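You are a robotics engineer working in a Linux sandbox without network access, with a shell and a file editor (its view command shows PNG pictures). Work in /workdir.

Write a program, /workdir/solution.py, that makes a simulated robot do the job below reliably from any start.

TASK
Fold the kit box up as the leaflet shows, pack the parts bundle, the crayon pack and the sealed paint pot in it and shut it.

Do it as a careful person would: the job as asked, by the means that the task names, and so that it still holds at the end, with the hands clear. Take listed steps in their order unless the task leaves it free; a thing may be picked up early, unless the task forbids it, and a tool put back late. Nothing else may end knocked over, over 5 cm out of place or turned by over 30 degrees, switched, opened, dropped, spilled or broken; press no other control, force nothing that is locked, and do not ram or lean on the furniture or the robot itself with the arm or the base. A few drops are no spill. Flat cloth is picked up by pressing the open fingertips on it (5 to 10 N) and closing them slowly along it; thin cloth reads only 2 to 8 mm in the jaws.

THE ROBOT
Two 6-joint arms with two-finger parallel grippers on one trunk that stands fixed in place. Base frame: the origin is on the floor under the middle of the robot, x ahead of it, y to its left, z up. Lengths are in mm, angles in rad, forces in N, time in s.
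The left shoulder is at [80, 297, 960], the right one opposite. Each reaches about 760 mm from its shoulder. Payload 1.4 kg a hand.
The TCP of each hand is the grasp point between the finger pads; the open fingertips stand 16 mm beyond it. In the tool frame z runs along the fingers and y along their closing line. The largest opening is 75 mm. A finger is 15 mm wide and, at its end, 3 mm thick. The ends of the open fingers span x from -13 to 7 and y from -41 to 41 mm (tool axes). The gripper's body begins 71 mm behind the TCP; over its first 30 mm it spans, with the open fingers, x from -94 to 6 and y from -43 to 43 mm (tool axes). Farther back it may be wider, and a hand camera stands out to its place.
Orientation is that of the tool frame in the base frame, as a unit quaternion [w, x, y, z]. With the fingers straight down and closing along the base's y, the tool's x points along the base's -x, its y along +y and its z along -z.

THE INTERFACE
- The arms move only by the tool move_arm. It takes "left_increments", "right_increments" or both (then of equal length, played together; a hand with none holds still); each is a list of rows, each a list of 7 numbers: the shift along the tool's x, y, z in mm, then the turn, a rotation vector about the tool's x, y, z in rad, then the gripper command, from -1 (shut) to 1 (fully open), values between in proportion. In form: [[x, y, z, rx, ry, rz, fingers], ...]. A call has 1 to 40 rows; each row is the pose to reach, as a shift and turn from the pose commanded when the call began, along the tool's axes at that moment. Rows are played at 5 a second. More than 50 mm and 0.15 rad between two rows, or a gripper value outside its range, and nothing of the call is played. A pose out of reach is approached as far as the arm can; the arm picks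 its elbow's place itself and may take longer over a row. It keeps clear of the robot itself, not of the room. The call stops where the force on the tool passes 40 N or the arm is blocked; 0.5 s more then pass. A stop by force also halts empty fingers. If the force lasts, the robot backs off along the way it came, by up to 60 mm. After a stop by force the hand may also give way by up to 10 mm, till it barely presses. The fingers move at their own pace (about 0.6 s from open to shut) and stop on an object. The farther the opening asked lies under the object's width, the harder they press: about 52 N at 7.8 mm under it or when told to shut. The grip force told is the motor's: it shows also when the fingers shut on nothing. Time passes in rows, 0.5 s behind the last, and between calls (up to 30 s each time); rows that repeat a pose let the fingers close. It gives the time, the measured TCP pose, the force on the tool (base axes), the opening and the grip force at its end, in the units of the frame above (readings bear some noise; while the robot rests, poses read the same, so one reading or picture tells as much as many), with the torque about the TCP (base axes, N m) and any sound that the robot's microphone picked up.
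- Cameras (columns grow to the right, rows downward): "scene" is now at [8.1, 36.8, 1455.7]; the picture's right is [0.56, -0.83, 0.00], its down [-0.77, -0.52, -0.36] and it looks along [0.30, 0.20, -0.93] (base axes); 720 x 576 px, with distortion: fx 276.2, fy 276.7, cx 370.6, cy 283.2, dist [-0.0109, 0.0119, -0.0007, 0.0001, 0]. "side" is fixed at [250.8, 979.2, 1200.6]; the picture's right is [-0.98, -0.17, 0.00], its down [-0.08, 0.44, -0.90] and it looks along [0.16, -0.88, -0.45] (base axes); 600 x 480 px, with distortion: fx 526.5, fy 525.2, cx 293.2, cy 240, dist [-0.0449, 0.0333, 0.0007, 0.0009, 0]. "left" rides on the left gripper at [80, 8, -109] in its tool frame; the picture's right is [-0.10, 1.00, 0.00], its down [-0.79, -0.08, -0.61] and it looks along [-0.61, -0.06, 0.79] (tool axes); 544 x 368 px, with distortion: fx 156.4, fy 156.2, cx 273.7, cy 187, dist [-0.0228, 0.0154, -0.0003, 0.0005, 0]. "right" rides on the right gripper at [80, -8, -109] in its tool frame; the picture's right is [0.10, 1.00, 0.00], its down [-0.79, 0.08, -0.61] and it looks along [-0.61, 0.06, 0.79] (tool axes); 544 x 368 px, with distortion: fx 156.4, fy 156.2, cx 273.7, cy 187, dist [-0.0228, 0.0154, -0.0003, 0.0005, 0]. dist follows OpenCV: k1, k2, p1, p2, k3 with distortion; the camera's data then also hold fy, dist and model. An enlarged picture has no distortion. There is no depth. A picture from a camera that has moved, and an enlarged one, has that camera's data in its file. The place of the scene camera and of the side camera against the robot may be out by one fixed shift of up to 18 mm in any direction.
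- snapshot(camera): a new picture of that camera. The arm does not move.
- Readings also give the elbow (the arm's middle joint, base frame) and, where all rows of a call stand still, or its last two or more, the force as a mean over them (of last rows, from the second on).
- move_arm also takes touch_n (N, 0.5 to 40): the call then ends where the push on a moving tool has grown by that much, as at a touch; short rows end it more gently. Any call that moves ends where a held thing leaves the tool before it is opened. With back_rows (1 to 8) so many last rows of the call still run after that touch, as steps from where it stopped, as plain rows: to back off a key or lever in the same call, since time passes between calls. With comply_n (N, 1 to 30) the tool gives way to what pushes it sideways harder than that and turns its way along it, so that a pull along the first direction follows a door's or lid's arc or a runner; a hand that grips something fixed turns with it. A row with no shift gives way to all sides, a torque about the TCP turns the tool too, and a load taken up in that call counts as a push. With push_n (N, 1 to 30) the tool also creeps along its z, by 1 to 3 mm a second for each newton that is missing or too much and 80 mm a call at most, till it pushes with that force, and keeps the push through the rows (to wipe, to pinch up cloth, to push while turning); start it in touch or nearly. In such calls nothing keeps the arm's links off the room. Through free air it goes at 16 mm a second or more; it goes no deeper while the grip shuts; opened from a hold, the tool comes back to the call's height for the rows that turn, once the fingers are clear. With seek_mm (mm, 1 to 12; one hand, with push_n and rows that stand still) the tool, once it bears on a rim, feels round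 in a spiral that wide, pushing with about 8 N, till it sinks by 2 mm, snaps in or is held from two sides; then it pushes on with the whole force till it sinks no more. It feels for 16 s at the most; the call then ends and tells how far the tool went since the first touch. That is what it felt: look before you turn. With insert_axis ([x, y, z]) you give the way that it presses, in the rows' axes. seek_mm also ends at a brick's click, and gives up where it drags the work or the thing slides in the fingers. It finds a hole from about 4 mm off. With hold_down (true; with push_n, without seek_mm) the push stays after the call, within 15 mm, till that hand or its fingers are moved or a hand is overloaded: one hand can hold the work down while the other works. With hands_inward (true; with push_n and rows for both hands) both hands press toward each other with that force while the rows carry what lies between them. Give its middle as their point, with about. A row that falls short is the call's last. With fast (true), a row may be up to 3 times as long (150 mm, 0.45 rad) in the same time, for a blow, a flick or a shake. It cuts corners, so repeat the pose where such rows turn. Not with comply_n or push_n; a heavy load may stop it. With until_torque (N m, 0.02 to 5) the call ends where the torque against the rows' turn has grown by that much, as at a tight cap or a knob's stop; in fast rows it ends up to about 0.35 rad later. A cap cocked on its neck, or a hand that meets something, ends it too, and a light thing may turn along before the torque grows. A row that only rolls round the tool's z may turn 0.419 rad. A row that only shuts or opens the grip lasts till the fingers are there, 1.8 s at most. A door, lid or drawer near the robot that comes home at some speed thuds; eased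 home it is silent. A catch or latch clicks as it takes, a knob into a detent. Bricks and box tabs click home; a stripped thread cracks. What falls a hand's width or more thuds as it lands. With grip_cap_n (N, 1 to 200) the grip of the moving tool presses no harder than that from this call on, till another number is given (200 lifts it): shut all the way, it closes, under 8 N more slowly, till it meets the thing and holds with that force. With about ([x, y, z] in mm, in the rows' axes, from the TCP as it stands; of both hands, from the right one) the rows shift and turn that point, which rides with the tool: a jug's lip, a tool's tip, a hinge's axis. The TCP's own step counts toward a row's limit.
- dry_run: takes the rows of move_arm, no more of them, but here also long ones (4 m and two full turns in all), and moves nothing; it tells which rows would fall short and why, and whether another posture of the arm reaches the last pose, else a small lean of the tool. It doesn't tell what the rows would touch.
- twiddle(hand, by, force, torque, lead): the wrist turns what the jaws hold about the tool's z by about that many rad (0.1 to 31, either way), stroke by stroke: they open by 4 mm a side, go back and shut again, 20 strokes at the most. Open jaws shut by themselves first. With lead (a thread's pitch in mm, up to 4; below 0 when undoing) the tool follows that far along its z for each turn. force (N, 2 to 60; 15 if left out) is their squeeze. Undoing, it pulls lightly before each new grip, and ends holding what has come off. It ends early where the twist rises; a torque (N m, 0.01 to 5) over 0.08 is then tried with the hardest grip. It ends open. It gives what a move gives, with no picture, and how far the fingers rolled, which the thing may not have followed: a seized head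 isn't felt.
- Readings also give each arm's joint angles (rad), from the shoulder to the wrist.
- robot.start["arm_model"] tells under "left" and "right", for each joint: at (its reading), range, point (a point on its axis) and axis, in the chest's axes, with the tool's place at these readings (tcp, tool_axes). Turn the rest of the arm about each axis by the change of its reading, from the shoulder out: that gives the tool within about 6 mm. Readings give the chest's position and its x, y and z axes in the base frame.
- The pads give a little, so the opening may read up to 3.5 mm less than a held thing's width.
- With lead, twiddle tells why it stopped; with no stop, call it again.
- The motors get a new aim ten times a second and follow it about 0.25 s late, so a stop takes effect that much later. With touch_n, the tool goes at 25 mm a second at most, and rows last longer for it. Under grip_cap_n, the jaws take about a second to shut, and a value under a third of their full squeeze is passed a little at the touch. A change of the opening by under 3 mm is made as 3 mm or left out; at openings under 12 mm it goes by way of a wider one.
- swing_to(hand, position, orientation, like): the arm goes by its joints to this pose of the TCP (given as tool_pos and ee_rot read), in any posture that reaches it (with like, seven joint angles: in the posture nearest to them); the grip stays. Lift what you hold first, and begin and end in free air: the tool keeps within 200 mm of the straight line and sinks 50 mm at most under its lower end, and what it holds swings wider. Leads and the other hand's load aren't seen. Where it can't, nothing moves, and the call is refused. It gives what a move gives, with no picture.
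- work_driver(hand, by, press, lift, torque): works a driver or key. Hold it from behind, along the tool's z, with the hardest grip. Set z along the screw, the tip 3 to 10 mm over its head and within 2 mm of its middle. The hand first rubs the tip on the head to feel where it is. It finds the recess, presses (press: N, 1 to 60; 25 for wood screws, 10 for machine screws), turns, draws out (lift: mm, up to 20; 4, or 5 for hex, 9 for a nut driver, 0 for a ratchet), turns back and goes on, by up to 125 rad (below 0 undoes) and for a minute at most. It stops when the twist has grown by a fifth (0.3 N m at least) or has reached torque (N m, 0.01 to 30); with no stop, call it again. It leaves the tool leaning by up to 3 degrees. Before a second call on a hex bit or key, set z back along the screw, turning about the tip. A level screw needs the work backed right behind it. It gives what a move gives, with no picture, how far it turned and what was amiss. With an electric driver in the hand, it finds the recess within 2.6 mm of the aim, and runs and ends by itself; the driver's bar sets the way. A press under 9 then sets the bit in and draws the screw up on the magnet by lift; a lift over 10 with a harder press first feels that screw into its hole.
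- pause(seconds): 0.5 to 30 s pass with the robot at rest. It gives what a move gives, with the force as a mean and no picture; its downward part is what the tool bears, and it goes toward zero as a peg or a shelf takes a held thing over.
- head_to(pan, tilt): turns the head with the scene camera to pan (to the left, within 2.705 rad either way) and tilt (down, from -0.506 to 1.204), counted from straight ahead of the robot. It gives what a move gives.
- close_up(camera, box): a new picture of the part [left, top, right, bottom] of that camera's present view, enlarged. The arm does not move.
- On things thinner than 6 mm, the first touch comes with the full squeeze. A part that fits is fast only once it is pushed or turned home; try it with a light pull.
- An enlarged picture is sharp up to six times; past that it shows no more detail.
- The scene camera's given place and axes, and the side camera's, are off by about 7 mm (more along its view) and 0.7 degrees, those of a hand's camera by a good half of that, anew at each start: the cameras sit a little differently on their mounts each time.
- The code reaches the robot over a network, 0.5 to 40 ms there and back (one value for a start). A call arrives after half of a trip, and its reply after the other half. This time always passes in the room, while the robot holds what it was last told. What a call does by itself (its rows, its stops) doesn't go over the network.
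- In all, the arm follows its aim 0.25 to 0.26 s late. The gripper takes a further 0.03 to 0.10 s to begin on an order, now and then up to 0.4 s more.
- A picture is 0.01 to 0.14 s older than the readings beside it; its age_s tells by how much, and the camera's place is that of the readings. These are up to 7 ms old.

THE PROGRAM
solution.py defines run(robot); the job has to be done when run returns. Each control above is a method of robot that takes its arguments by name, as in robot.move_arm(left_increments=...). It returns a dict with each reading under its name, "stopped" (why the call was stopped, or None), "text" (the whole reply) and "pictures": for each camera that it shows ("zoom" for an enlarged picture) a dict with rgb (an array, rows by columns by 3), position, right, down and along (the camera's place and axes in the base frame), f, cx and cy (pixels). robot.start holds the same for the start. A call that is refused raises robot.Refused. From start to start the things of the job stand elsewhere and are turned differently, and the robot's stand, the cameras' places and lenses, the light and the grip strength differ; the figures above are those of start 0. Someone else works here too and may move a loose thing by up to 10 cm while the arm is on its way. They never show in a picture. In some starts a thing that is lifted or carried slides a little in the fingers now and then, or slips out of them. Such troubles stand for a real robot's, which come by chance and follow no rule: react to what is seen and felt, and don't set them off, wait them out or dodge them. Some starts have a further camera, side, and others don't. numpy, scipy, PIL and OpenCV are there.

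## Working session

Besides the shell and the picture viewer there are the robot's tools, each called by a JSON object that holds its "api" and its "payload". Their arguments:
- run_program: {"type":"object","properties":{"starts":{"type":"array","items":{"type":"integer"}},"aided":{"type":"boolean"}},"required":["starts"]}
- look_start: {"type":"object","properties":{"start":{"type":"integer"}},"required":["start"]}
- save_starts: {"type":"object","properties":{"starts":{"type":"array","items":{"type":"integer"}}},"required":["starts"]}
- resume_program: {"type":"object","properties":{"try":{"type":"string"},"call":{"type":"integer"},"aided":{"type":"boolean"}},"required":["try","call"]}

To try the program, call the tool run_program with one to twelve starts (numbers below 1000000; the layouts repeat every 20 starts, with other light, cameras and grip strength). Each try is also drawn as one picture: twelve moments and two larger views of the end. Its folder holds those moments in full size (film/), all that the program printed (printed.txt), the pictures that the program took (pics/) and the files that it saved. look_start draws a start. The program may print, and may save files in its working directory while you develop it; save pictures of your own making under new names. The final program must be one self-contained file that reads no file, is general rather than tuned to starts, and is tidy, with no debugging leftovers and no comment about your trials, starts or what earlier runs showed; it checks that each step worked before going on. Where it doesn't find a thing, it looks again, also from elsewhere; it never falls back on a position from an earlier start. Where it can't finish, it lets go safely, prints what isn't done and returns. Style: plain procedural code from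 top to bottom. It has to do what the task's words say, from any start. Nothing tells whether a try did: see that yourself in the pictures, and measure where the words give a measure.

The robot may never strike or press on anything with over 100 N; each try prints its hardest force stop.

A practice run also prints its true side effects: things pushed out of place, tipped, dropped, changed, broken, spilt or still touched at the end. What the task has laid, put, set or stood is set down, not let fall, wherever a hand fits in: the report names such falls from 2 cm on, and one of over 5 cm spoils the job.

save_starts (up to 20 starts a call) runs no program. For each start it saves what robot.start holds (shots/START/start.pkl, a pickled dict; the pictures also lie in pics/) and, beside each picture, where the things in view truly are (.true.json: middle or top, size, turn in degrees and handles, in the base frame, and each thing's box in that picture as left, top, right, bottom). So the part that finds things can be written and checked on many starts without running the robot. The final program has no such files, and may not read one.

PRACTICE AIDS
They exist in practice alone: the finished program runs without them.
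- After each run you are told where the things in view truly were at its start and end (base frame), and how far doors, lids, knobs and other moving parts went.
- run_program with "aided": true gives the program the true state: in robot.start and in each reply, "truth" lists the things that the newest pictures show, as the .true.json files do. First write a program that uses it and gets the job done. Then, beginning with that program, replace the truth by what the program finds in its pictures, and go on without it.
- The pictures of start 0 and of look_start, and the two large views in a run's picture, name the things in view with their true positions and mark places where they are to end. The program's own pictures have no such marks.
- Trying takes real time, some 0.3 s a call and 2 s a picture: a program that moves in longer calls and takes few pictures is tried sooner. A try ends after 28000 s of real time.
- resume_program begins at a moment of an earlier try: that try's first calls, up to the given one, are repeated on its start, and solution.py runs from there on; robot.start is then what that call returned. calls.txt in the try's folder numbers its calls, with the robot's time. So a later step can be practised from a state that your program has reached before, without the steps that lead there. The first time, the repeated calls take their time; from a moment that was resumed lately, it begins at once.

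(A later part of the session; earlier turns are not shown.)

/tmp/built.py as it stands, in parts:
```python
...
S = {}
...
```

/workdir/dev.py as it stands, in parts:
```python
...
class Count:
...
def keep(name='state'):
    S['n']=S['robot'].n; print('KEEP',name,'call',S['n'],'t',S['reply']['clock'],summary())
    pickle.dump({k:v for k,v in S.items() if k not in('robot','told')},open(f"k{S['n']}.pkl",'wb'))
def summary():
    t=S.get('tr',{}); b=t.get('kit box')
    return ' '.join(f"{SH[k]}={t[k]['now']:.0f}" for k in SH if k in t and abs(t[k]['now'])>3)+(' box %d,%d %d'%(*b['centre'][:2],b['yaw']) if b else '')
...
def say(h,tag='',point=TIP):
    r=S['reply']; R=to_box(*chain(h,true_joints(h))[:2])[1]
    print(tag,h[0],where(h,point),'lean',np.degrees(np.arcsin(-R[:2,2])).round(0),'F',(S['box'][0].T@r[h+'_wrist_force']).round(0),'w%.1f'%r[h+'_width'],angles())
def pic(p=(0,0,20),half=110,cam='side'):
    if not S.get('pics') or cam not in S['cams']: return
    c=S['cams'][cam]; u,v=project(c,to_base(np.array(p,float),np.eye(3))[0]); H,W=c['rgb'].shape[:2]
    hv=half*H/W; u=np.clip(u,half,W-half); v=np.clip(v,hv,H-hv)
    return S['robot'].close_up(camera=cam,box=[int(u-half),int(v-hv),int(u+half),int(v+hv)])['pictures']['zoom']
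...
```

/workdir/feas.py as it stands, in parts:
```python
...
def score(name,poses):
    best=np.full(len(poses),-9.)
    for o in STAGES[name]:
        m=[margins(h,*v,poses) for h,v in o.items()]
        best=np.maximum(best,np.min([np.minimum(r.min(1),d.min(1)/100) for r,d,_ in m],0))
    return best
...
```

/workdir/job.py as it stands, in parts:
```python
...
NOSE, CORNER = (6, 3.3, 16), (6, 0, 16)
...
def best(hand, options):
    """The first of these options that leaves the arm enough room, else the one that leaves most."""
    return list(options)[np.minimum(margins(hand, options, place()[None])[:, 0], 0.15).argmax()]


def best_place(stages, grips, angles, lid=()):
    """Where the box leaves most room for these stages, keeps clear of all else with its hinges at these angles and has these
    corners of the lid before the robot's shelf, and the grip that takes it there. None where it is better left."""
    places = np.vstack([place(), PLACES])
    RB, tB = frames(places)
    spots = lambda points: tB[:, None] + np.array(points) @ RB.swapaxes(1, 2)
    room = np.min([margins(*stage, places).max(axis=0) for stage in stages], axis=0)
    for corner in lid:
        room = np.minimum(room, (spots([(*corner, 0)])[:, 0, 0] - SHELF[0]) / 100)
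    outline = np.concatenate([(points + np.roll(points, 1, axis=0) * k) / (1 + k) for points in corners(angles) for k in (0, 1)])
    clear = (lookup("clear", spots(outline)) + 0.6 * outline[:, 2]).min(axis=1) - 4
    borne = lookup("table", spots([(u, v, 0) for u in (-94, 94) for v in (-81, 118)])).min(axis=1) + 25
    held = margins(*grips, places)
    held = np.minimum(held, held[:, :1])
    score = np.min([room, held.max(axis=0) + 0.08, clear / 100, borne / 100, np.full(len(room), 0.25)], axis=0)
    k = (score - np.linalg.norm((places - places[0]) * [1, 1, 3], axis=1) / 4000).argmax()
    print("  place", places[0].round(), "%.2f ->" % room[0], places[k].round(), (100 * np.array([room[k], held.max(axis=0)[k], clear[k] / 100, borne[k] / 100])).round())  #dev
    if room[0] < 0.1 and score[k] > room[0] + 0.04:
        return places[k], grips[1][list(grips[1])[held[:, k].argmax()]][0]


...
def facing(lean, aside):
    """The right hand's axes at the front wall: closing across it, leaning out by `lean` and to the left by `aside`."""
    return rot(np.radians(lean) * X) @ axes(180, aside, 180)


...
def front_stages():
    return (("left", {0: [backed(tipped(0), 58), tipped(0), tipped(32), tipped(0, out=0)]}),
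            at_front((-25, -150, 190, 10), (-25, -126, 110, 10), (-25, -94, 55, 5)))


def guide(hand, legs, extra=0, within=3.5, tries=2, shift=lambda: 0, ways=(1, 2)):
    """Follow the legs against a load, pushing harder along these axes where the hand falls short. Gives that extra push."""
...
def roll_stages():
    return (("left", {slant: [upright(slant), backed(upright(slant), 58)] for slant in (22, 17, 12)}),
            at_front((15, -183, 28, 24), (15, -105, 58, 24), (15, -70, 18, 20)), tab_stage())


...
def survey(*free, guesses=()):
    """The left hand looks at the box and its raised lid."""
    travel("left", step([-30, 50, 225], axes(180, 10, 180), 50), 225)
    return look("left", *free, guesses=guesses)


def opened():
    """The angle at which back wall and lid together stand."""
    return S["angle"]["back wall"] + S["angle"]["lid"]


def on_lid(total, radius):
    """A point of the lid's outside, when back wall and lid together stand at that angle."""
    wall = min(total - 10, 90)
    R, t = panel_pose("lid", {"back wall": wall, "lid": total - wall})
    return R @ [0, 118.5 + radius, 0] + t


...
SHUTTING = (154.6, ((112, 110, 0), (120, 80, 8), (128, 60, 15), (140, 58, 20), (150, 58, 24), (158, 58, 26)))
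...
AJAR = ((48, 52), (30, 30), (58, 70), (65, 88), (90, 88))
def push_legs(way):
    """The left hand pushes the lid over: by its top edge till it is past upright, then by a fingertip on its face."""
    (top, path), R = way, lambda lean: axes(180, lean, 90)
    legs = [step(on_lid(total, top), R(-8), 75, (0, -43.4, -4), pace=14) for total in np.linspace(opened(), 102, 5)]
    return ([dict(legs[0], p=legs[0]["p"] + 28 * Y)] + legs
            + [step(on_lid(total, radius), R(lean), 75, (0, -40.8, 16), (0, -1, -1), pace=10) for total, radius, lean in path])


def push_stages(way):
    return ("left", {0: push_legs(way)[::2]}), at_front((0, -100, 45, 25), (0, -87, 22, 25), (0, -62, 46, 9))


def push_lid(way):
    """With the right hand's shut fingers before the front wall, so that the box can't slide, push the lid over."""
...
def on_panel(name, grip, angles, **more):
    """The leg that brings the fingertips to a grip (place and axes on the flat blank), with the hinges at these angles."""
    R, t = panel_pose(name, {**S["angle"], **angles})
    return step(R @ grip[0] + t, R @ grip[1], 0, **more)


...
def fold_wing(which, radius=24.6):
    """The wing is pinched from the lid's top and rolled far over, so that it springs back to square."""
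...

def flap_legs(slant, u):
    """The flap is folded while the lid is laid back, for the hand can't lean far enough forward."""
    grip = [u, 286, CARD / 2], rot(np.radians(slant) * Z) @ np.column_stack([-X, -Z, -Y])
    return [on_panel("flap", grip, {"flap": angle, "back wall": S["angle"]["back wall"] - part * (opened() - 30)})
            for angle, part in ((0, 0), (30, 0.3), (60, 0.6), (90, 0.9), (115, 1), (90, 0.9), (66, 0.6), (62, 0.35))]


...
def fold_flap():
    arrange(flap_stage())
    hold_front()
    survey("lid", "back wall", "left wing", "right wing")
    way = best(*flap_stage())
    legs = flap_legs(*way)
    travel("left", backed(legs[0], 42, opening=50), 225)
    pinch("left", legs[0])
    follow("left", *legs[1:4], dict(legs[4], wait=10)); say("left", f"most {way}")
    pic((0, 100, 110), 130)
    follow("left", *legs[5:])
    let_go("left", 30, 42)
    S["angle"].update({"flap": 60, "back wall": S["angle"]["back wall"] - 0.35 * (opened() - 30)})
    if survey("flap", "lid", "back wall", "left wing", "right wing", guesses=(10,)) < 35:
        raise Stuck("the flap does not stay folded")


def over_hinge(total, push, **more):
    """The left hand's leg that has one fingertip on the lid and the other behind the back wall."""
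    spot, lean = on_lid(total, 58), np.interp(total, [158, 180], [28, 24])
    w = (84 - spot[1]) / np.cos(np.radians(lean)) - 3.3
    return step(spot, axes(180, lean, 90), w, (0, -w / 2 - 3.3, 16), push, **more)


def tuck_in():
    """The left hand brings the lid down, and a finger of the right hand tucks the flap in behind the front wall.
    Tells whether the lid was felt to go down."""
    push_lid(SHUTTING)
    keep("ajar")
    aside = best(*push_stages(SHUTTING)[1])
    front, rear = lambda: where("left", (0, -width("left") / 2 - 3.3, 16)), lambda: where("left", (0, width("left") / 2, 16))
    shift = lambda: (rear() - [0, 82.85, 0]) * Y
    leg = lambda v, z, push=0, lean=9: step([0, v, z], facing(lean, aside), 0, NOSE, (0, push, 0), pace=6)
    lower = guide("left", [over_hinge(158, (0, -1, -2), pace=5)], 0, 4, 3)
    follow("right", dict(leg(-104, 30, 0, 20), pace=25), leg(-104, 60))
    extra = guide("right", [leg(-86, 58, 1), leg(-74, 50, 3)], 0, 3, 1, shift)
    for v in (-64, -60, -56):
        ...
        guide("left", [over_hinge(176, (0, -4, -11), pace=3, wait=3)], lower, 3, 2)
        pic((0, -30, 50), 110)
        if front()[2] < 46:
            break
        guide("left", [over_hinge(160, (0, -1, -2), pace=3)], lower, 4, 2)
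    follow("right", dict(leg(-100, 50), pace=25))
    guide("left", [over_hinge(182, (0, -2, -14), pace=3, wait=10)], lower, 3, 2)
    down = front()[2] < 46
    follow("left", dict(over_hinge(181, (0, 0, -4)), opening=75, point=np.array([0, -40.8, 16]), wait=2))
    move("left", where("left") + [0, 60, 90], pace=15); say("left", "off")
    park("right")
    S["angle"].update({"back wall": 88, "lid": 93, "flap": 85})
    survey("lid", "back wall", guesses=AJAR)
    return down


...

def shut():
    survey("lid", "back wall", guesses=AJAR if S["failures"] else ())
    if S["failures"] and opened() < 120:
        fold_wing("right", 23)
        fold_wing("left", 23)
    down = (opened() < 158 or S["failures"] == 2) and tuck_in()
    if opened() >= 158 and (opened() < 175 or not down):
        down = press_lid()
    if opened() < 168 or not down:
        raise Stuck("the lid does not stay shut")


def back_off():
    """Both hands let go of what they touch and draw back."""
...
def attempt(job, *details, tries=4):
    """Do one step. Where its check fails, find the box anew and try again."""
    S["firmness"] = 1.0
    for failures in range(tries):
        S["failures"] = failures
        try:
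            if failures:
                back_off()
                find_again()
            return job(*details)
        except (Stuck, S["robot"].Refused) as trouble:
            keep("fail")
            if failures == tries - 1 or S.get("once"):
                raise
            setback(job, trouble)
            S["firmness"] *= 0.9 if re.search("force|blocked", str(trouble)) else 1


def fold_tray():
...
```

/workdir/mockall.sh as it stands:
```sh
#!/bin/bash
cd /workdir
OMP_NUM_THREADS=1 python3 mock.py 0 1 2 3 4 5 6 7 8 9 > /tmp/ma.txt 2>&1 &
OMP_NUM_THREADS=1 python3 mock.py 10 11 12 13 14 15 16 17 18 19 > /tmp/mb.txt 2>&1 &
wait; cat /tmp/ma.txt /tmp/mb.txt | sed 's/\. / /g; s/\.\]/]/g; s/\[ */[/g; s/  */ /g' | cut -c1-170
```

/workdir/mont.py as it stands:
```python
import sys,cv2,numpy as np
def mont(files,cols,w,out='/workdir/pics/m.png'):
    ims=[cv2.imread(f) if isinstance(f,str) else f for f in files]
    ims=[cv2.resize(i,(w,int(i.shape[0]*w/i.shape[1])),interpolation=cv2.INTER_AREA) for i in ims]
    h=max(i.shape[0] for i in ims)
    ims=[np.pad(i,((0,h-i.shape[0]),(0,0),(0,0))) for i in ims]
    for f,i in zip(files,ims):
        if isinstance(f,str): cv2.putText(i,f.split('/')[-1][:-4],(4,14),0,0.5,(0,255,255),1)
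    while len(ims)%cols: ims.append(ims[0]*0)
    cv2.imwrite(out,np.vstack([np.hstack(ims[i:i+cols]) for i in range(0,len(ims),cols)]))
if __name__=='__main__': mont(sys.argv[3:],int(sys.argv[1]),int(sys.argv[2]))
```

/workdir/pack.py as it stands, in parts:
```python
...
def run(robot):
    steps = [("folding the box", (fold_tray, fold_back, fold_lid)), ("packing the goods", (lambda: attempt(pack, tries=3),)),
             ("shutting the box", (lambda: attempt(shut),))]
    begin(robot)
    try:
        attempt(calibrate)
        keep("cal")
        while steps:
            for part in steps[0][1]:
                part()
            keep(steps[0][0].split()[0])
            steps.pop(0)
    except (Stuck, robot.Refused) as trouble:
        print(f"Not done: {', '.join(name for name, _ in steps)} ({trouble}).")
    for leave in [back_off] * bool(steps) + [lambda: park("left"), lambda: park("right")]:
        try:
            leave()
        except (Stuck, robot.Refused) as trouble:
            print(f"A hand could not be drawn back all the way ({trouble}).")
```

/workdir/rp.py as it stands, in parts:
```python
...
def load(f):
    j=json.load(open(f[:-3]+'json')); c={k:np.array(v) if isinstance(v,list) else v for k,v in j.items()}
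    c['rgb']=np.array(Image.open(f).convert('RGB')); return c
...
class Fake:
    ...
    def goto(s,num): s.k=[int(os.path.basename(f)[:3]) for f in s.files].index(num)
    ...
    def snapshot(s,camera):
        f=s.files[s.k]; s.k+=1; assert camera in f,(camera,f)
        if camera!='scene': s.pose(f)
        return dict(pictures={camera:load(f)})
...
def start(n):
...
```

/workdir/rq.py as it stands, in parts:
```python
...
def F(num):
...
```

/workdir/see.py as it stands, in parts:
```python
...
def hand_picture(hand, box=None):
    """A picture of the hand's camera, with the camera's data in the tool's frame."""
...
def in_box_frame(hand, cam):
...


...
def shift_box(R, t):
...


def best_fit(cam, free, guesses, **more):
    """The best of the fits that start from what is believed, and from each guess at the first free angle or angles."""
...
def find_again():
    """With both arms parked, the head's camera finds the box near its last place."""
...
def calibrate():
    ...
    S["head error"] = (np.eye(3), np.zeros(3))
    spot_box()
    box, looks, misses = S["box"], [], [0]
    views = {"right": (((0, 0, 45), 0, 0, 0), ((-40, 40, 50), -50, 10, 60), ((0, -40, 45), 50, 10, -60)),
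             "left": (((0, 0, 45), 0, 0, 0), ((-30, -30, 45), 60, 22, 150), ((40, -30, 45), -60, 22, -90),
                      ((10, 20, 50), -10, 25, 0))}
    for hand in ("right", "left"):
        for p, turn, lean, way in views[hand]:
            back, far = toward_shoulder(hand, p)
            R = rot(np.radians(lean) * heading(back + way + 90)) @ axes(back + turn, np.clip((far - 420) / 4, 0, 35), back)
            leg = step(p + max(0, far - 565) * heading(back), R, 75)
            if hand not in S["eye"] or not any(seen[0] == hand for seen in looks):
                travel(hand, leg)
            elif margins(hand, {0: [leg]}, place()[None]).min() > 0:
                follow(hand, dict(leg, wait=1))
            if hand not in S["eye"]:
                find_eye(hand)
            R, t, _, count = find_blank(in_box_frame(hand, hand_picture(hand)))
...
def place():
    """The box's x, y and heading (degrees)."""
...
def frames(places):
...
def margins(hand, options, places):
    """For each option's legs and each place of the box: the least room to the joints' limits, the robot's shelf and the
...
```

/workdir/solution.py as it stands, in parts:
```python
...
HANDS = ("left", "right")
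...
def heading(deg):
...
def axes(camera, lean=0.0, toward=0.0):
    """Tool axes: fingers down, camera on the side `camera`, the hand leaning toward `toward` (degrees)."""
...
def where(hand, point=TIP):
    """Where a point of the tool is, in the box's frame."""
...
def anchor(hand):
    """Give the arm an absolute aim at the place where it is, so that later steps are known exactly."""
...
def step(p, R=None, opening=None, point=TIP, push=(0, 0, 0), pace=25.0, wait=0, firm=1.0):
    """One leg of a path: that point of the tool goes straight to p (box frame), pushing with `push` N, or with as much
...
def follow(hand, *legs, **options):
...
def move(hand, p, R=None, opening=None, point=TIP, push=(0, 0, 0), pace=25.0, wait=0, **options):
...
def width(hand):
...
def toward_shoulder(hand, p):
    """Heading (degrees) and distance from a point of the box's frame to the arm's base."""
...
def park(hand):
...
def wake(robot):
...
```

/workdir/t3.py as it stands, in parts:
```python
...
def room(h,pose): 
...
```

View /workdir/pics/m.png

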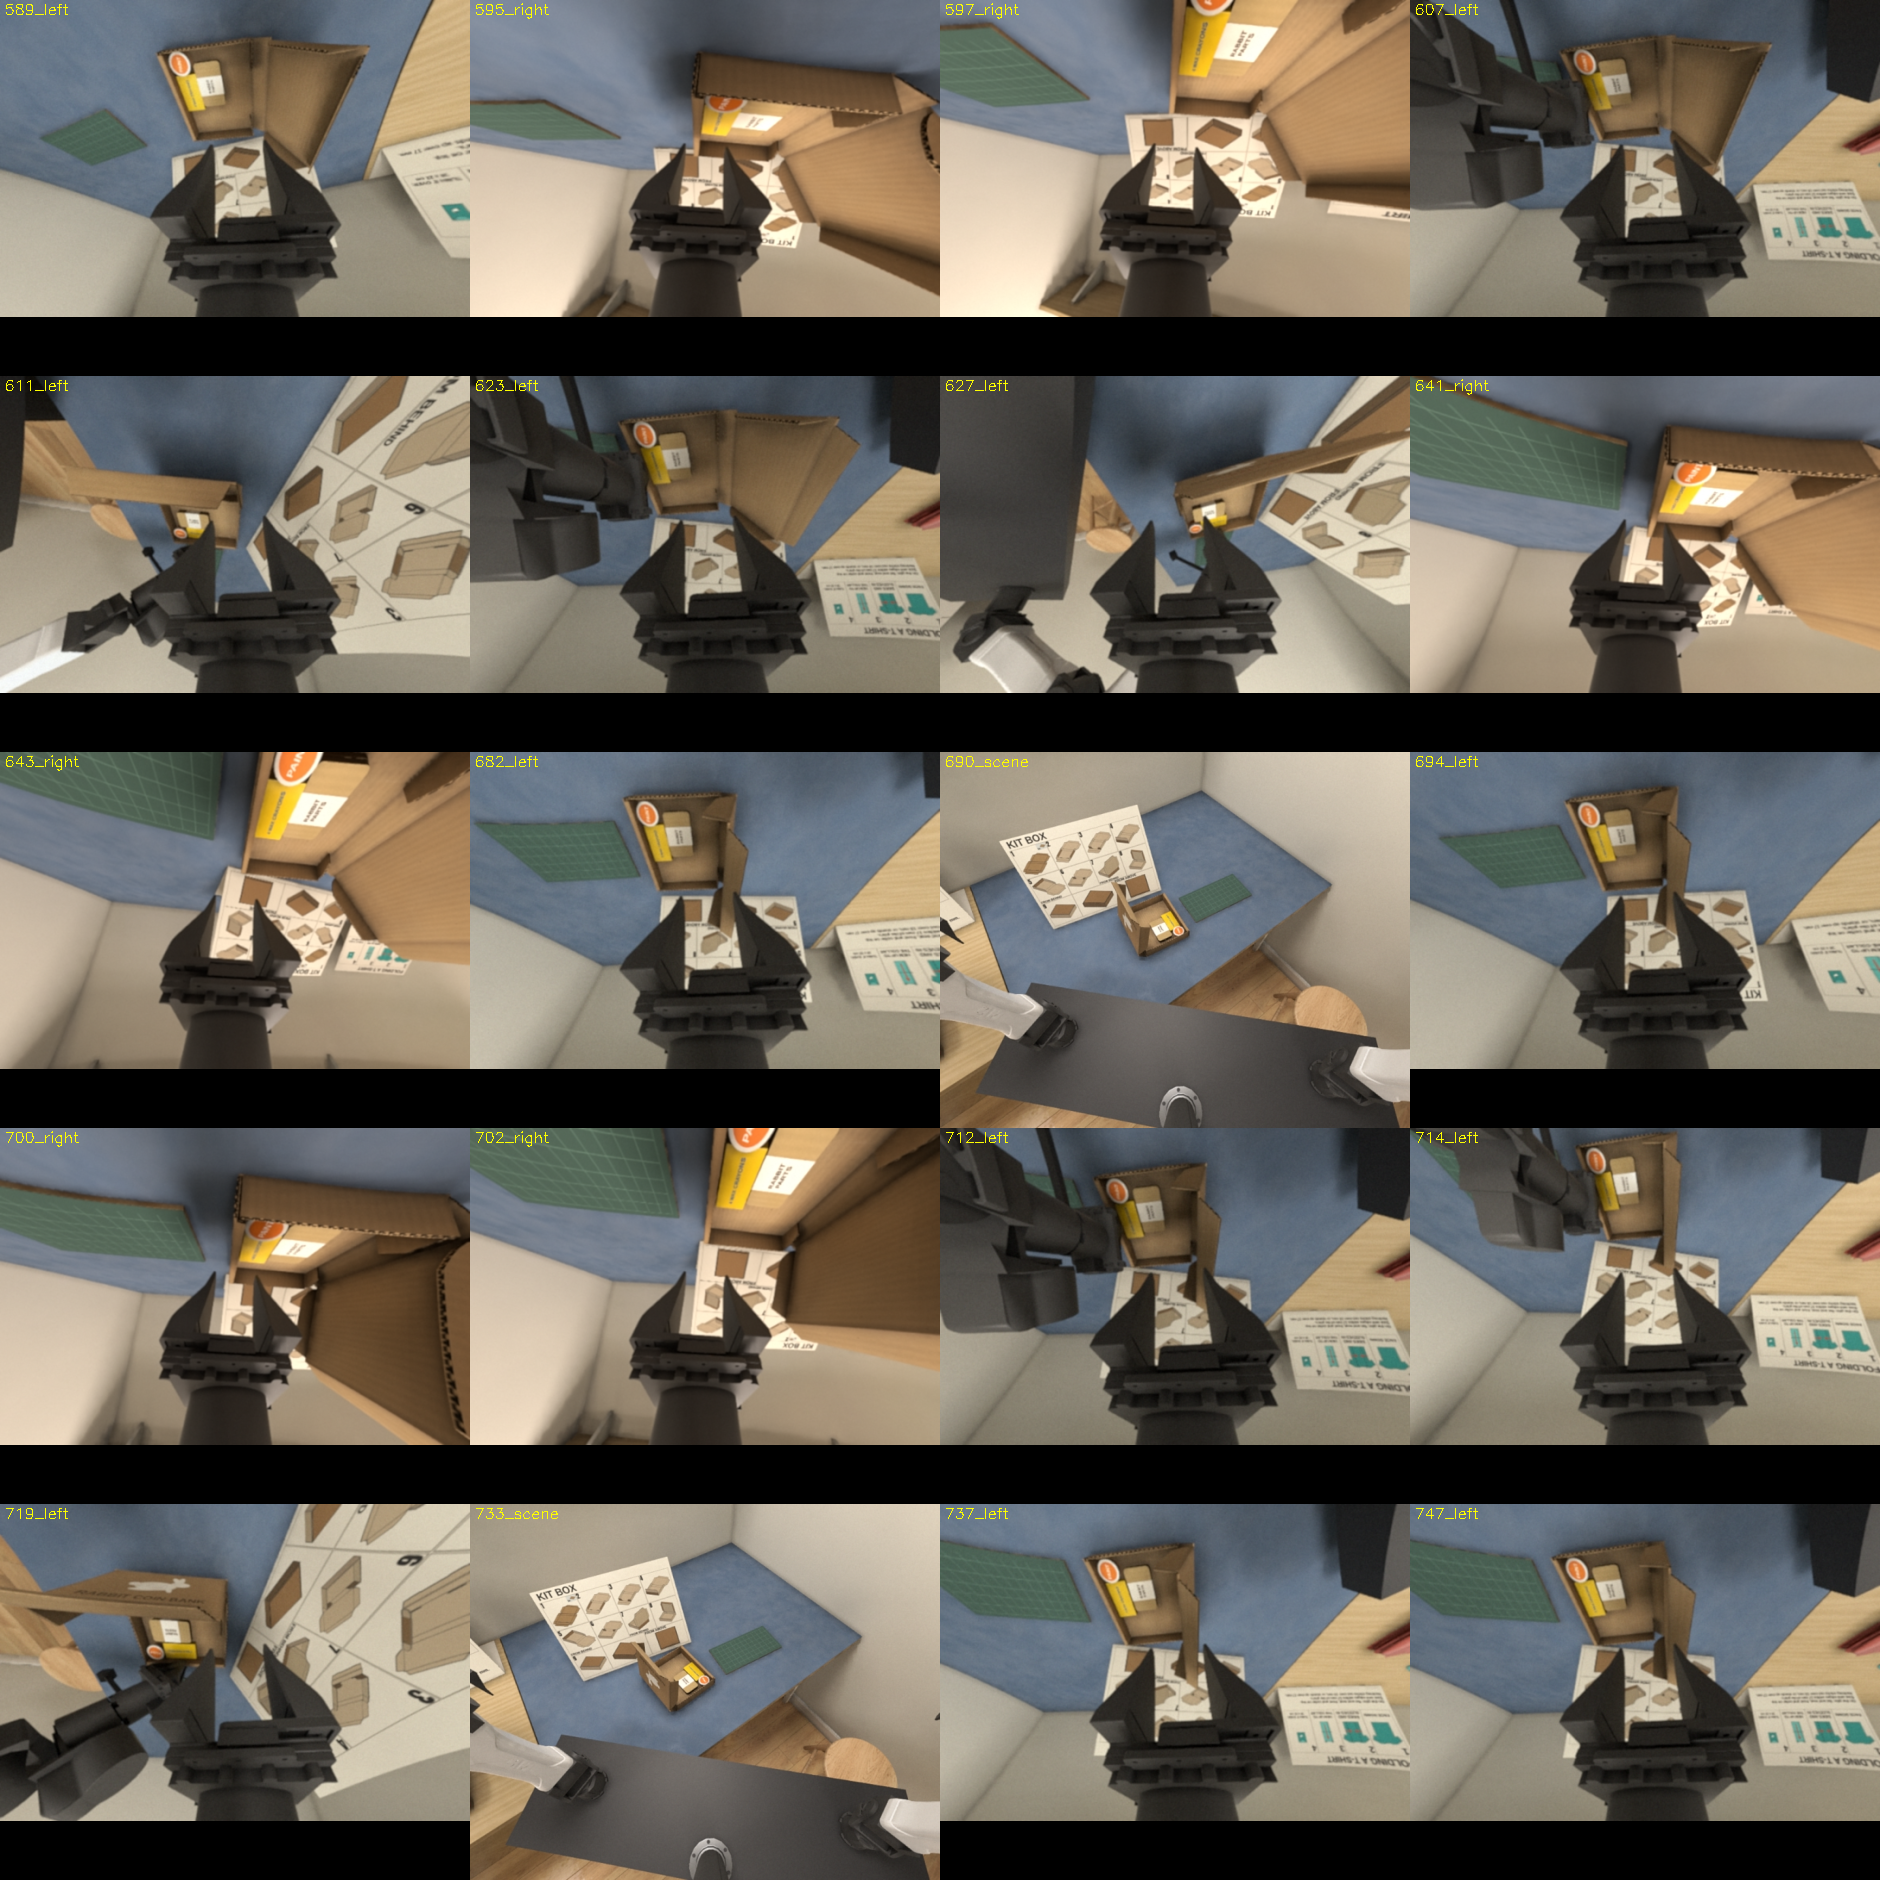

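```bash
cd /workdir/runs/181_start253; ls pics/*.png | sed 's#pics/##' | tr '\n' ' '; python3 /workdir/mont.py 3 620 $(ls pics/*.png | tail -29 | head -9) pics/607_left.png pics/611_left.png pics/623_left.png; sed -n '470,575p' calls.txt | awk '{printf "%s:%s:%s ",$1,$2,$4}'; sed -n '/^def pack/,/^def run/p' /workdir/pack.py
```

```text
000_left.png 000_right.png 000_scene.png 000_side.png 010_scene.png 015_zoom.png 016_right.png 019_right.png 022_right.png 031_zoom.png 032_left.png 035_left.png 038_left.png 039_left.png 045_scene.png 050_left.png 076_left.png 083_left.png 088_left.png 096_left.png 119_left.png 131_left.png 144_left.png 153_scene.png 157_left.png 163_left.png 172_scene.png 176_left.png 182_left.png 186_left.png 194_left.png 201_left.png 206_left.png 216_left.png 220_left.png 228_left.png 247_left.png 300_scene.png 304_left.png 313_left.png 318_left.png 328_left.png 332_left.png 344_left.png 359_left.png 366_right.png 376_left.png 380_left.png 392_left.png 396_left.png 407_left.png 420_left.png 427_right.png 437_scene.png 438_zoom.png 442_right.png 449_right.png 459_scene.png 460_zoom.png 464_right.png 472_right.png 485_scene.png 486_zoom.png 490_right.png 501_scene.png 502_zoom.png 506_right.png 513_right.png 523_scene.png 524_zoom.png 528_left.png 573_left.png 575_left.png 585_scene.png 589_left.png 595_right.png 597_right.png 607_left.png 611_left.png 623_left.png 627_left.png 641_right.png 643_right.png 682_left.png 690_scene.png 694_left.png 700_right.png 702_right.png 712_left.png 714_left.png 719_left.png 733_scene.png 737_left.png 747_left.png 470:946.1:swing_to 471:953.4:move_arm 472:954.5:head_to 473:954.5:snapshot 474:955.0:close_up 475:958.4:swing_to 476:964.7:move_arm 477:965.7:move_arm 478:965.7:snapshot 479:967.0:swing_to 480:973.0:move_arm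 481:973.9:move_arm 482:975.6:move_arm 483:976.4:swing_to 484:979.1:move_arm 485:980.5:move_arm 486:988.1:move_arm 487:989.0:move_arm 488:989.8:move_arm 489:990.5:move_arm 490:992.7:move_arm 491:993.6:move_arm 492:994.8:move_arm 493:995.7:move_arm 494:996.5:move_arm 495:999.0:move_arm 496:1000.4:move_arm 497:1002.1:move_arm 498:1003.1:move_arm 499:1003.8:move_arm 500:1006.2:move_arm 501:1007.5:move_arm 502:1009.3:move_arm 503:1010.2:move_arm 504:1011.0:move_arm 505:1011.7:move_arm 506:1014.1:move_arm 507:1015.5:move_arm 508:1017.2:move_arm 509:1018.1:move_arm 510:1019.1:move_arm 511:1023.2:move_arm 512:1026.0:move_arm 513:1027.2:move_arm 514:1029.5:move_arm 515:1030.3:move_arm 516:1031.0:swing_to 517:1037.4:move_arm 518:1038.8:move_arm 519:1039.5:swing_to 520:1041.3:move_arm 521:1042.2:move_arm 522:1042.3:snapshot 523:1046.7:move_arm 524:1046.8:snapshot 525:1051.2:move_arm 526:1051.9:swing_to 527:1053.4:move_arm 528:1054.3:move_arm 529:1055.1:swing_to 530:1055.9:swing_to 531:1062.6:move_arm 532:1063.7:head_to 533:1063.7:snapshot 534:1064.9:swing_to 535:1069.3:move_arm 536:1070.2:move_arm 537:1070.3:snapshot 538:1073.5:swing_to 539:1077.9:move_arm 540:1078.6:swing_to 541:1086.3:move_arm 542:1087.2:move_arm 543:1087.3:snapshot 544:1090.2:move_arm 545:1090.2:snapshot 546:1092.8:move_arm 547:1095.3:move_arm 548:1098.7:move_arm 549:1099.7:move_arm 550:1100.6:move_arm 551:1101.5:move_arm 552:1102.3:swing_to 553:1109.5:move_arm 554:1110.4:move_arm 555:1110.5:snapshot 556:1113.0:swing_to 557:1116.8:move_arm 558:1118.0:move_arm 559:1118.0:snapshot 560:1119.8:move_arm 561:1122.7:move_arm 562:1126.7:move_arm 563:1132.4:move_arm 564:1135.6:move_arm 565:1137.5:move_arm 566:1138.6:move_arm 567:1139.4:swing_to 568:1143.5:move_arm 569:1144.4:move_arm 570:1144.4:snapshot 571:1147.1:swing_to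 572:1152.0:move_arm 573:1153.2:move_arm 574:1153.2:snapshot 575:1155.3:move_arm def pack():
    """Till all the goods lie in the box, the nearest one that does not is put in."""
    slots = "right", {0: [beside(name, slot, 180, 34, z) for name, (_, slot) in GOODS.items() for z in (0, 54)]}
    for _ in range(12):
        arrange(slots, *push_stages(SHUTTING))
        free_front()
        goods = find_goods()
        packed = {name: x for name, x in goods.items()
                  if spare(x[:2], extent(name, x[2]), {other: y for other, y in goods.items() if other != name}) > -4}
        if len(packed) == len(goods):
            return
        name = min(goods.keys() - packed.keys(), key=lambda name: toward_shoulder("right", goods[name] * [1, 1, 0])[1])
        keep(f"good{S['robot'].n}")
        try:
            put_in(name, goods[name], packed)
        except (Stuck, S["robot"].Refused) as trouble:
            setback(put_in, trouble)
            S["failures"] += 1
            back_off()
    raise Stuck("not all the goods are in the box")


def run(robot):
```

View /workdir/pics/m.png

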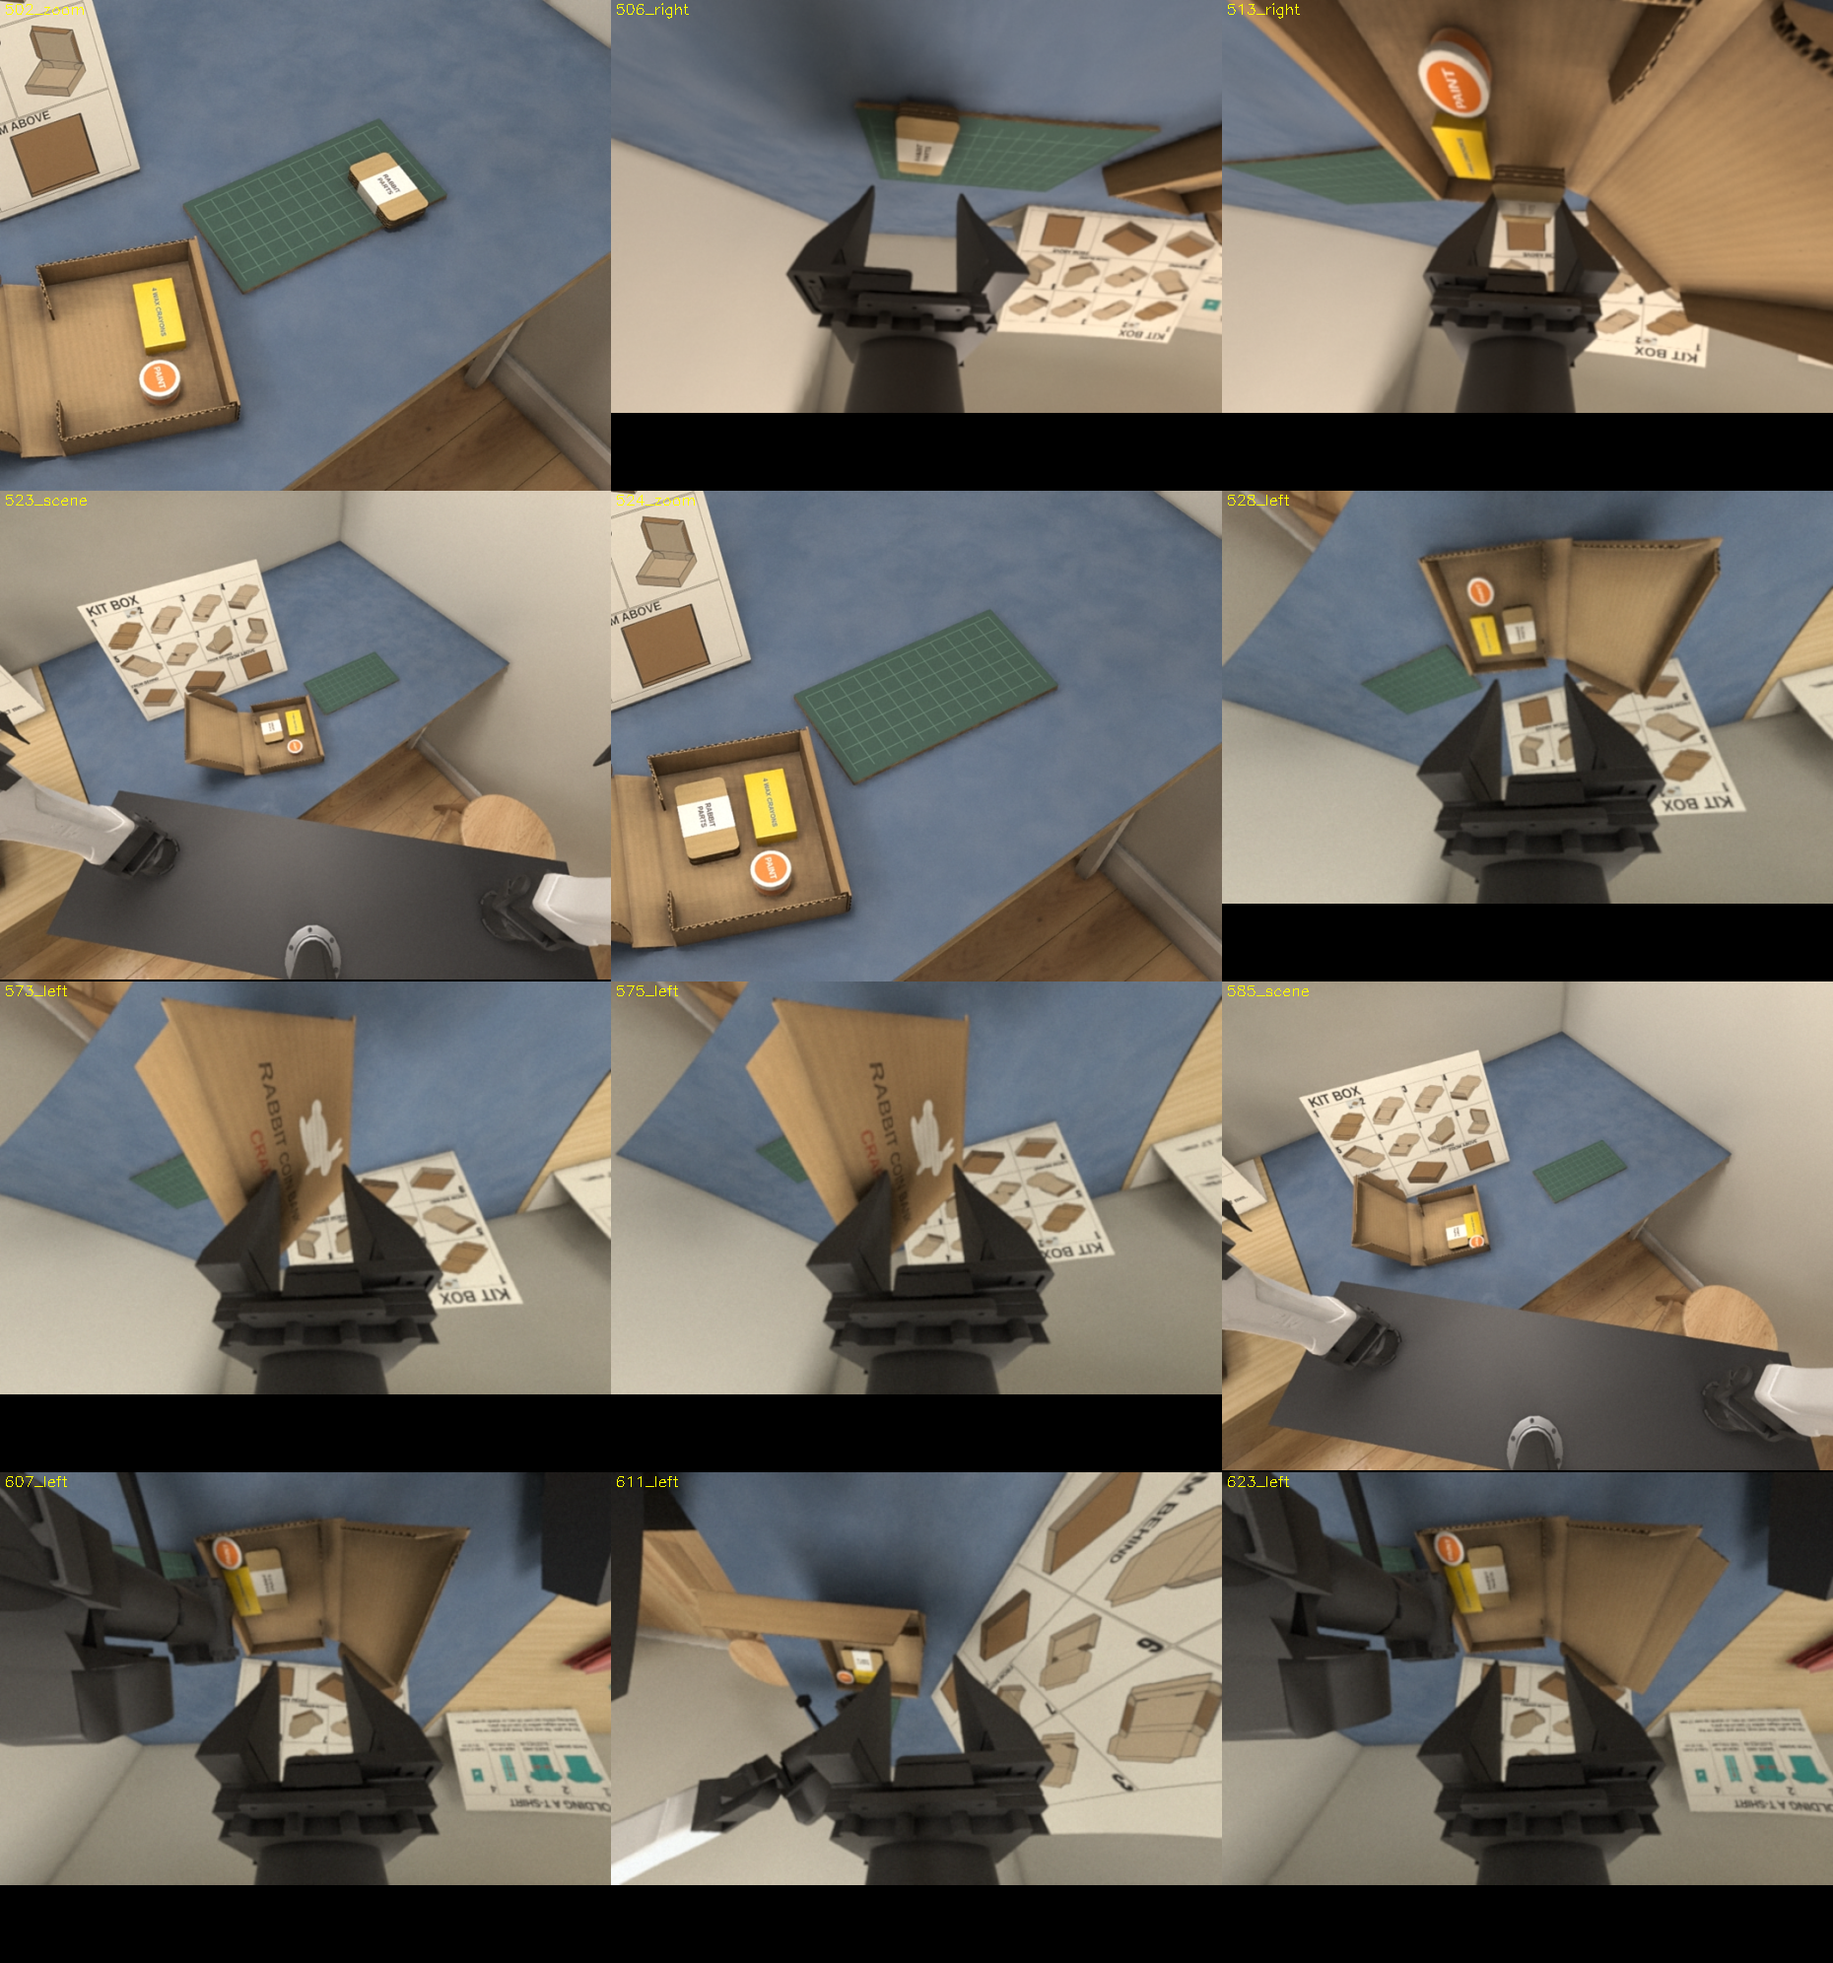

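```bash
cd /workdir; cat go.py; cat > r240.py <<'E'
from rq import *
r=start(240)
S['box']=tuple(k[0] for k in frames(np.array([[350,220,25.]])))
S['angle']={'left side':85,'right side':87,'left front ear':84,'right front ear':84}
def LL(n,*free,guesses=()):
    r.goto(n); cam=in_box_frame('left',hand_picture('left')); R,t,a,c=best_fit(cam,free,guesses); shift_box(R,t); S['angle']=a
    print(n,c,place(),[margins(*s,place()[None])[:,0].max().round(2) for s in (*front_stages(),*roll_stages())])
for n in (184,184,180): LL(n)
S['angle']['front wall']=48
for n in (204,204): LL(n)
E
python3 r240.py 2>&1 | tail -5
cat > r253.py <<'E'
from rq import *
r=start(253)
S['box']=tuple(k[0] for k in frames(np.array([[400,140,30.]])))
S['angle']={"front wall": 89, "wall top": 90, "inner wall": 89, "left front ear": 90, "right front ear": 90,"left side": 89, "right side": 89,'left back ear':92,'right back ear':92,'back wall':40,'lid':25,'left wing':90,'right wing':90,'flap':60}
def LL(n,*free,guesses=()):
    r.goto(n); cam=in_box_frame('left',hand_picture('left')); R,t,a,c=best_fit(cam,free,guesses); shift_box(R,t); S['angle']=a
    print(n,free[0],c,place(),{SH[k]:round(a[k]) for k in ('back wall','lid','left wing','right wing','flap')})
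def all3(n):
    LL(n,'lid','back wall',guesses=AJAR)
    for w in ('right wing','left wing'): LL(n,w,'lid','back wall',guesses=(5,50,85))
    LL(n,'flap','lid','back wall',guesses=(-40,5,60))
F(523); all3(528); pickle.dump({k:v for k,v in S.items() if k not in('robot','told')},open('/tmp/s253.pkl','wb'))
F(585); all3(589); F(690); all3(694); F(733); all3(737)
E
python3 r253.py 2>&1 | grep -v "cal "
```

```text
"go.py 'python statements' : write solution.py for an experiment"
import sys
body='\n        '.join(sys.argv[1:])
open('/workdir/solution.py','w').write(f'''import sys,traceback; sys.path.insert(0,'/workdir')
from pack import *
def run(robot):
    try:
        {body}
    except Stuck as e: print('END',e)
    except Exception: traceback.print_exc(file=sys.stdout)
    print('\\n'*1200+' '*1200)
''')
184 33 [370.9 198.2  24.7] [np.float64(0.34), np.float64(0.71), np.float64(0.31), np.float64(0.97), np.float64(0.34)]
184 35 [371.  198.2  24.7] [np.float64(0.34), np.float64(0.71), np.float64(0.31), np.float64(0.97), np.float64(0.34)]
180 50 [375.9 194.4  24.9] [np.float64(0.34), np.float64(0.77), np.float64(0.35), np.float64(1.02), np.float64(0.36)]
204 29 [369.5 198.9  23. ] [np.float64(0.32), np.float64(0.67), np.float64(0.32), np.float64(0.93), np.float64(0.32)]
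204 29 [369.4 198.9  23. ] [np.float64(0.32), np.float64(0.67), np.float64(0.32), np.float64(0.93), np.float64(0.32)]
  again [-4.9 28.6 -1.1] 60 -5.692617600555686
[381.4 162.3  24.3]
528 lid 146 [387.  161.5  24.7] {'BW': 25, 'LID': 24, 'LW': 90, 'RW': 90, 'FL': 60}
528 right wing 147 [387.  161.8  24.7] {'BW': 24, 'LID': 26, 'LW': 90, 'RW': 89, 'FL': 60}
528 left wing 148 [387.  161.9  24.7] {'BW': 23, 'LID': 26, 'LW': 92, 'RW': 89, 'FL': 60}
528 flap 148 [387.  161.9  24.7] {'BW': 23, 'LID': 26, 'LW': 92, 'RW': 89, 'FL': 60}
  again [ 32.5 151.1  -0.8] -3 -4.6531180968236985
[387.  161.9  24.7]
589 lid 134 [354.7 309.7  27.6] {'BW': 40, 'LID': 26, 'LW': 92, 'RW': 89, 'FL': 62}
589 right wing 140 [354.8 309.5  27.7] {'BW': 41, 'LID': 24, 'LW': 92, 'RW': 89, 'FL': 61}
589 left wing 146 [354.9 309.3  27.7] {'BW': 41, 'LID': 24, 'LW': 97, 'RW': 89, 'FL': 59}
589 flap 141 [354.6 309.7  27.7] {'BW': 42, 'LID': 23, 'LW': 97, 'RW': 89, 'FL': 63}
  again [  17.7 -143.5   -0.2] 49 12.943702405733575
[437.  190.9  40.7]
694 lid 78 [443.3 191.4  40.9] {'BW': 54, 'LID': 46, 'LW': 97, 'RW': 89, 'FL': 63}
694 right wing 81 [443.2 191.5  40.9] {'BW': 54, 'LID': 45, 'LW': 97, 'RW': 89, 'FL': 63}
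694 left wing 83 [443.2 191.5  40.9] {'BW': 54, 'LID': 46, 'LW': 122, 'RW': 89, 'FL': 63}
694 flap 92 [443.2 191.5  40.8] {'BW': 54, 'LID': 45, 'LW': 122, 'RW': 89, 'FL': -24}
  again [ 0.7 24.9 -0.8] 105 11.293983267072175
[427.5 210.8  52.1]
737 lid 104 [432.7 211.9  52.4] {'BW': 54, 'LID': 44, 'LW': 122, 'RW': 89, 'FL': -24}
737 right wing 103 [432.7 212.   52.4] {'BW': 55, 'LID': 43, 'LW': 122, 'RW': 90, 'FL': -24}
737 left wing 103 [432.6 212.   52.4] {'BW': 55, 'LID': 43, 'LW': 123, 'RW': 90, 'FL': -24}
737 flap 95 [432.6 212.   52.3] {'BW': 55, 'LID': 41, 'LW': 123, 'RW': 90, 'FL': -6}
```

```bash
cd /workdir; python3 - <<'E'
s=open('job.py').read()
def rep(a,b):
    global s
    assert s.count(a)==1,a
    s=s.replace(a,b)
rep('    if room[0] < 0.1 and score[k] > room[0] + 0.04:','    if room[0] < (0.22 if S.get("cramped") else 0.1) and score[k] > room[0] + 0.04:')
rep('''    S["firmness"] = 1.0
    for failures in range(tries):''','''    S.update(firmness=1.0, cramped=False)
    for failures in range(tries):''')
rep('''            S["firmness"] *= 0.9 if re.search("force|blocked", str(trouble)) else 1
''','''            S["firmness"] *= 0.9 if re.search("force|blocked", str(trouble)) else 1
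            S["cramped"] |= "reach" in str(trouble)
''')
rep('''def flap_legs(slant, u):
''','''def laid_back(part):
    """The angles of back wall and lid, when the lid is laid back by that part of the way."""
    total = opened() - part * (opened() - 30)
    lid = min(S["angle"]["lid"], total)
    return {"back wall": total - lid, "lid": lid}


def flap_legs(slant, u):
''')
rep('''    return [on_panel("flap", grip, {"flap": angle, "back wall": S["angle"]["back wall"] - part * (opened() - 30)})
            for angle, part in ((0, 0), (30, 0.3),''','''    start = min(S["angle"].get("flap", 0), 0)
    return [on_panel("flap", grip, {"flap": angle, **laid_back(part)})
            for angle, part in ((start, 0), (30, 0.3),''')
rep('''    S["angle"].update({"flap": 60, "back wall": S["angle"]["back wall"] - 0.35 * (opened() - 30)})''','''    S["angle"].update(laid_back(0.35), flap=60)''')
rep('''    push_lid(SHUTTING)
    keep("ajar")''','''    way_in = push_lid(SHUTTING)
    keep("ajar")''')
rep('''    follow("left", dict(over_hinge(181, (0, 0, -4)), opening=75, point=np.array([0, -40.8, 16]), wait=2))
    move("left", where("left") + [0, 60, 90], pace=15); say("left", "off")
    park("right")
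    S["angle"].update({"back wall": 88, "lid": 93, "flap": 85})
    survey("lid", "back wall", guesses=AJAR)
    return down
''','''    leave_lid(way_in)
    return down


def leave_lid(way_in):
    """The rear finger rises first, or a lid that springs back would wedge the box in the hand. Then the hand goes the way it came."""
    tip = np.array([0, -40.8, 16])
    follow("left", dict(over_hinge(181, (0, 0, -4)), opening=75, point=tip, wait=2))
    follow("left", step(on_lid(168, 58), axes(180, 4, 90), 75, tip, pace=12),
           *[dict(leg, pace=18) for leg in way_in[8:2:-1]]); say("left", "off")
    park("right")
    S["angle"].update({"back wall": 88, "lid": 93, "flap": 85})
    survey("lid", "back wall", guesses=AJAR)
''')
rep('''def shut():
    survey("lid", "back wall", guesses=AJAR if S["failures"] else ())
    if S["failures"] and opened() < 120:
        fold_wing("right", 23)
        fold_wing("left", 23)
''','''def square_lid():
    """Wings and flap that stand too far out are folded anew."""
    for which in ("right", "left"):
        if survey(which + " wing", "lid", "back wall", guesses=(5, 50, 85)) < (95 if S["failures"] == 3 else 84):
            fold_wing(which, 23)
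    if survey("flap", "lid", "back wall", guesses=(-40, 5, 60)) < 40:
        fold_flap()


def shut():
    survey("lid", "back wall", guesses=AJAR if S["failures"] else ())
    if S["failures"] and opened() < 120:
        square_lid()
''')
open('job.py','w').write(s)
s=open('pack.py').read()
rep('lambda: attempt(shut),','lambda: attempt(shut, tries=5),')
open('pack.py','w').write(s)
s=open('see.py').read()
rep('''            back, far = toward_shoulder(hand, p)
''','''            p = p + 20 * bool(S["failures"]) * heading(120 * S["failures"])
            back, far = toward_shoulder(hand, p)
''')
open('see.py','w').write(s)
E
cp /tmp/s253.pkl s253.pkl
cat > t253.py <<'E'
from pack import *
def go(robot):
    old=pickle.load(open('/workdir/s253.pkl','rb'))
    wake(Count(robot)); S['told']=told_; S['cams']=pickle.load(open('/workdir/shots/0/start.pkl','rb'))['pictures']
    for k in ('offset','eye','box','angle','head error','clear','table'): S[k]=old[k]
    for h in HANDS: anchor(h); S['opening'][h]=width(h) if h=='left' else 0
    S['clicks']=2; S['pics']=True
    way_in=push_legs(SHUTTING); aside=best(*push_stages(SHUTTING)[1])
    S['robot'].snapshot(camera='side'); pic((0,-30,50),90); S['robot'].snapshot(camera='right'); S['robot'].snapshot(camera='left'); print(summary())
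    say('left','now',(0,-width('left')/2-3.3,16)); say('left','rear',(0,width('left')/2,16)); say('right','now',NOSE)
    guide("left", [over_hinge(176, (0, -4, -11), pace=3, wait=3)], 0, 3, 1); pic((0,-30,50),90); print(summary())
    lower=guide("left", [over_hinge(160, (0, -1, -2), pace=3)], 0, 4, 2); pic((0,-30,50),90); print(summary())
    follow("right", step([0,-100,50],facing(9,aside),0,NOSE))
    guide("left", [over_hinge(182, (0, -2, -14), pace=3, wait=10)], lower, 3, 2); pic((0,-30,50),90); print(summary())
    leave_lid(way_in); print(summary()); keep('left')
    for k in (1,2):
        S['failures']=k
        try:
            back_off(); find_again(); shut(); print('SHUT',summary()); break
        except Stuck as e: print('stuck',e,summary()); keep('fail')
E
python3 go.py 'import t253' 't253.go(robot)'; ./mockall.sh >/dev/null; grep -c " ok " /tmp/m[ab].txt; python3 go.py 'import t253' 't253.go(robot)'; cat solution.py | head -8
```

```text
/tmp/ma.txt:10
/tmp/mb.txt:10
import sys,traceback; sys.path.insert(0,'/workdir')
from pack import *
def run(robot):
    try:
        import t253
        t253.go(robot)
    except Stuck as e: print('END',e)
    except Exception: traceback.print_exc(file=sys.stdout)
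```

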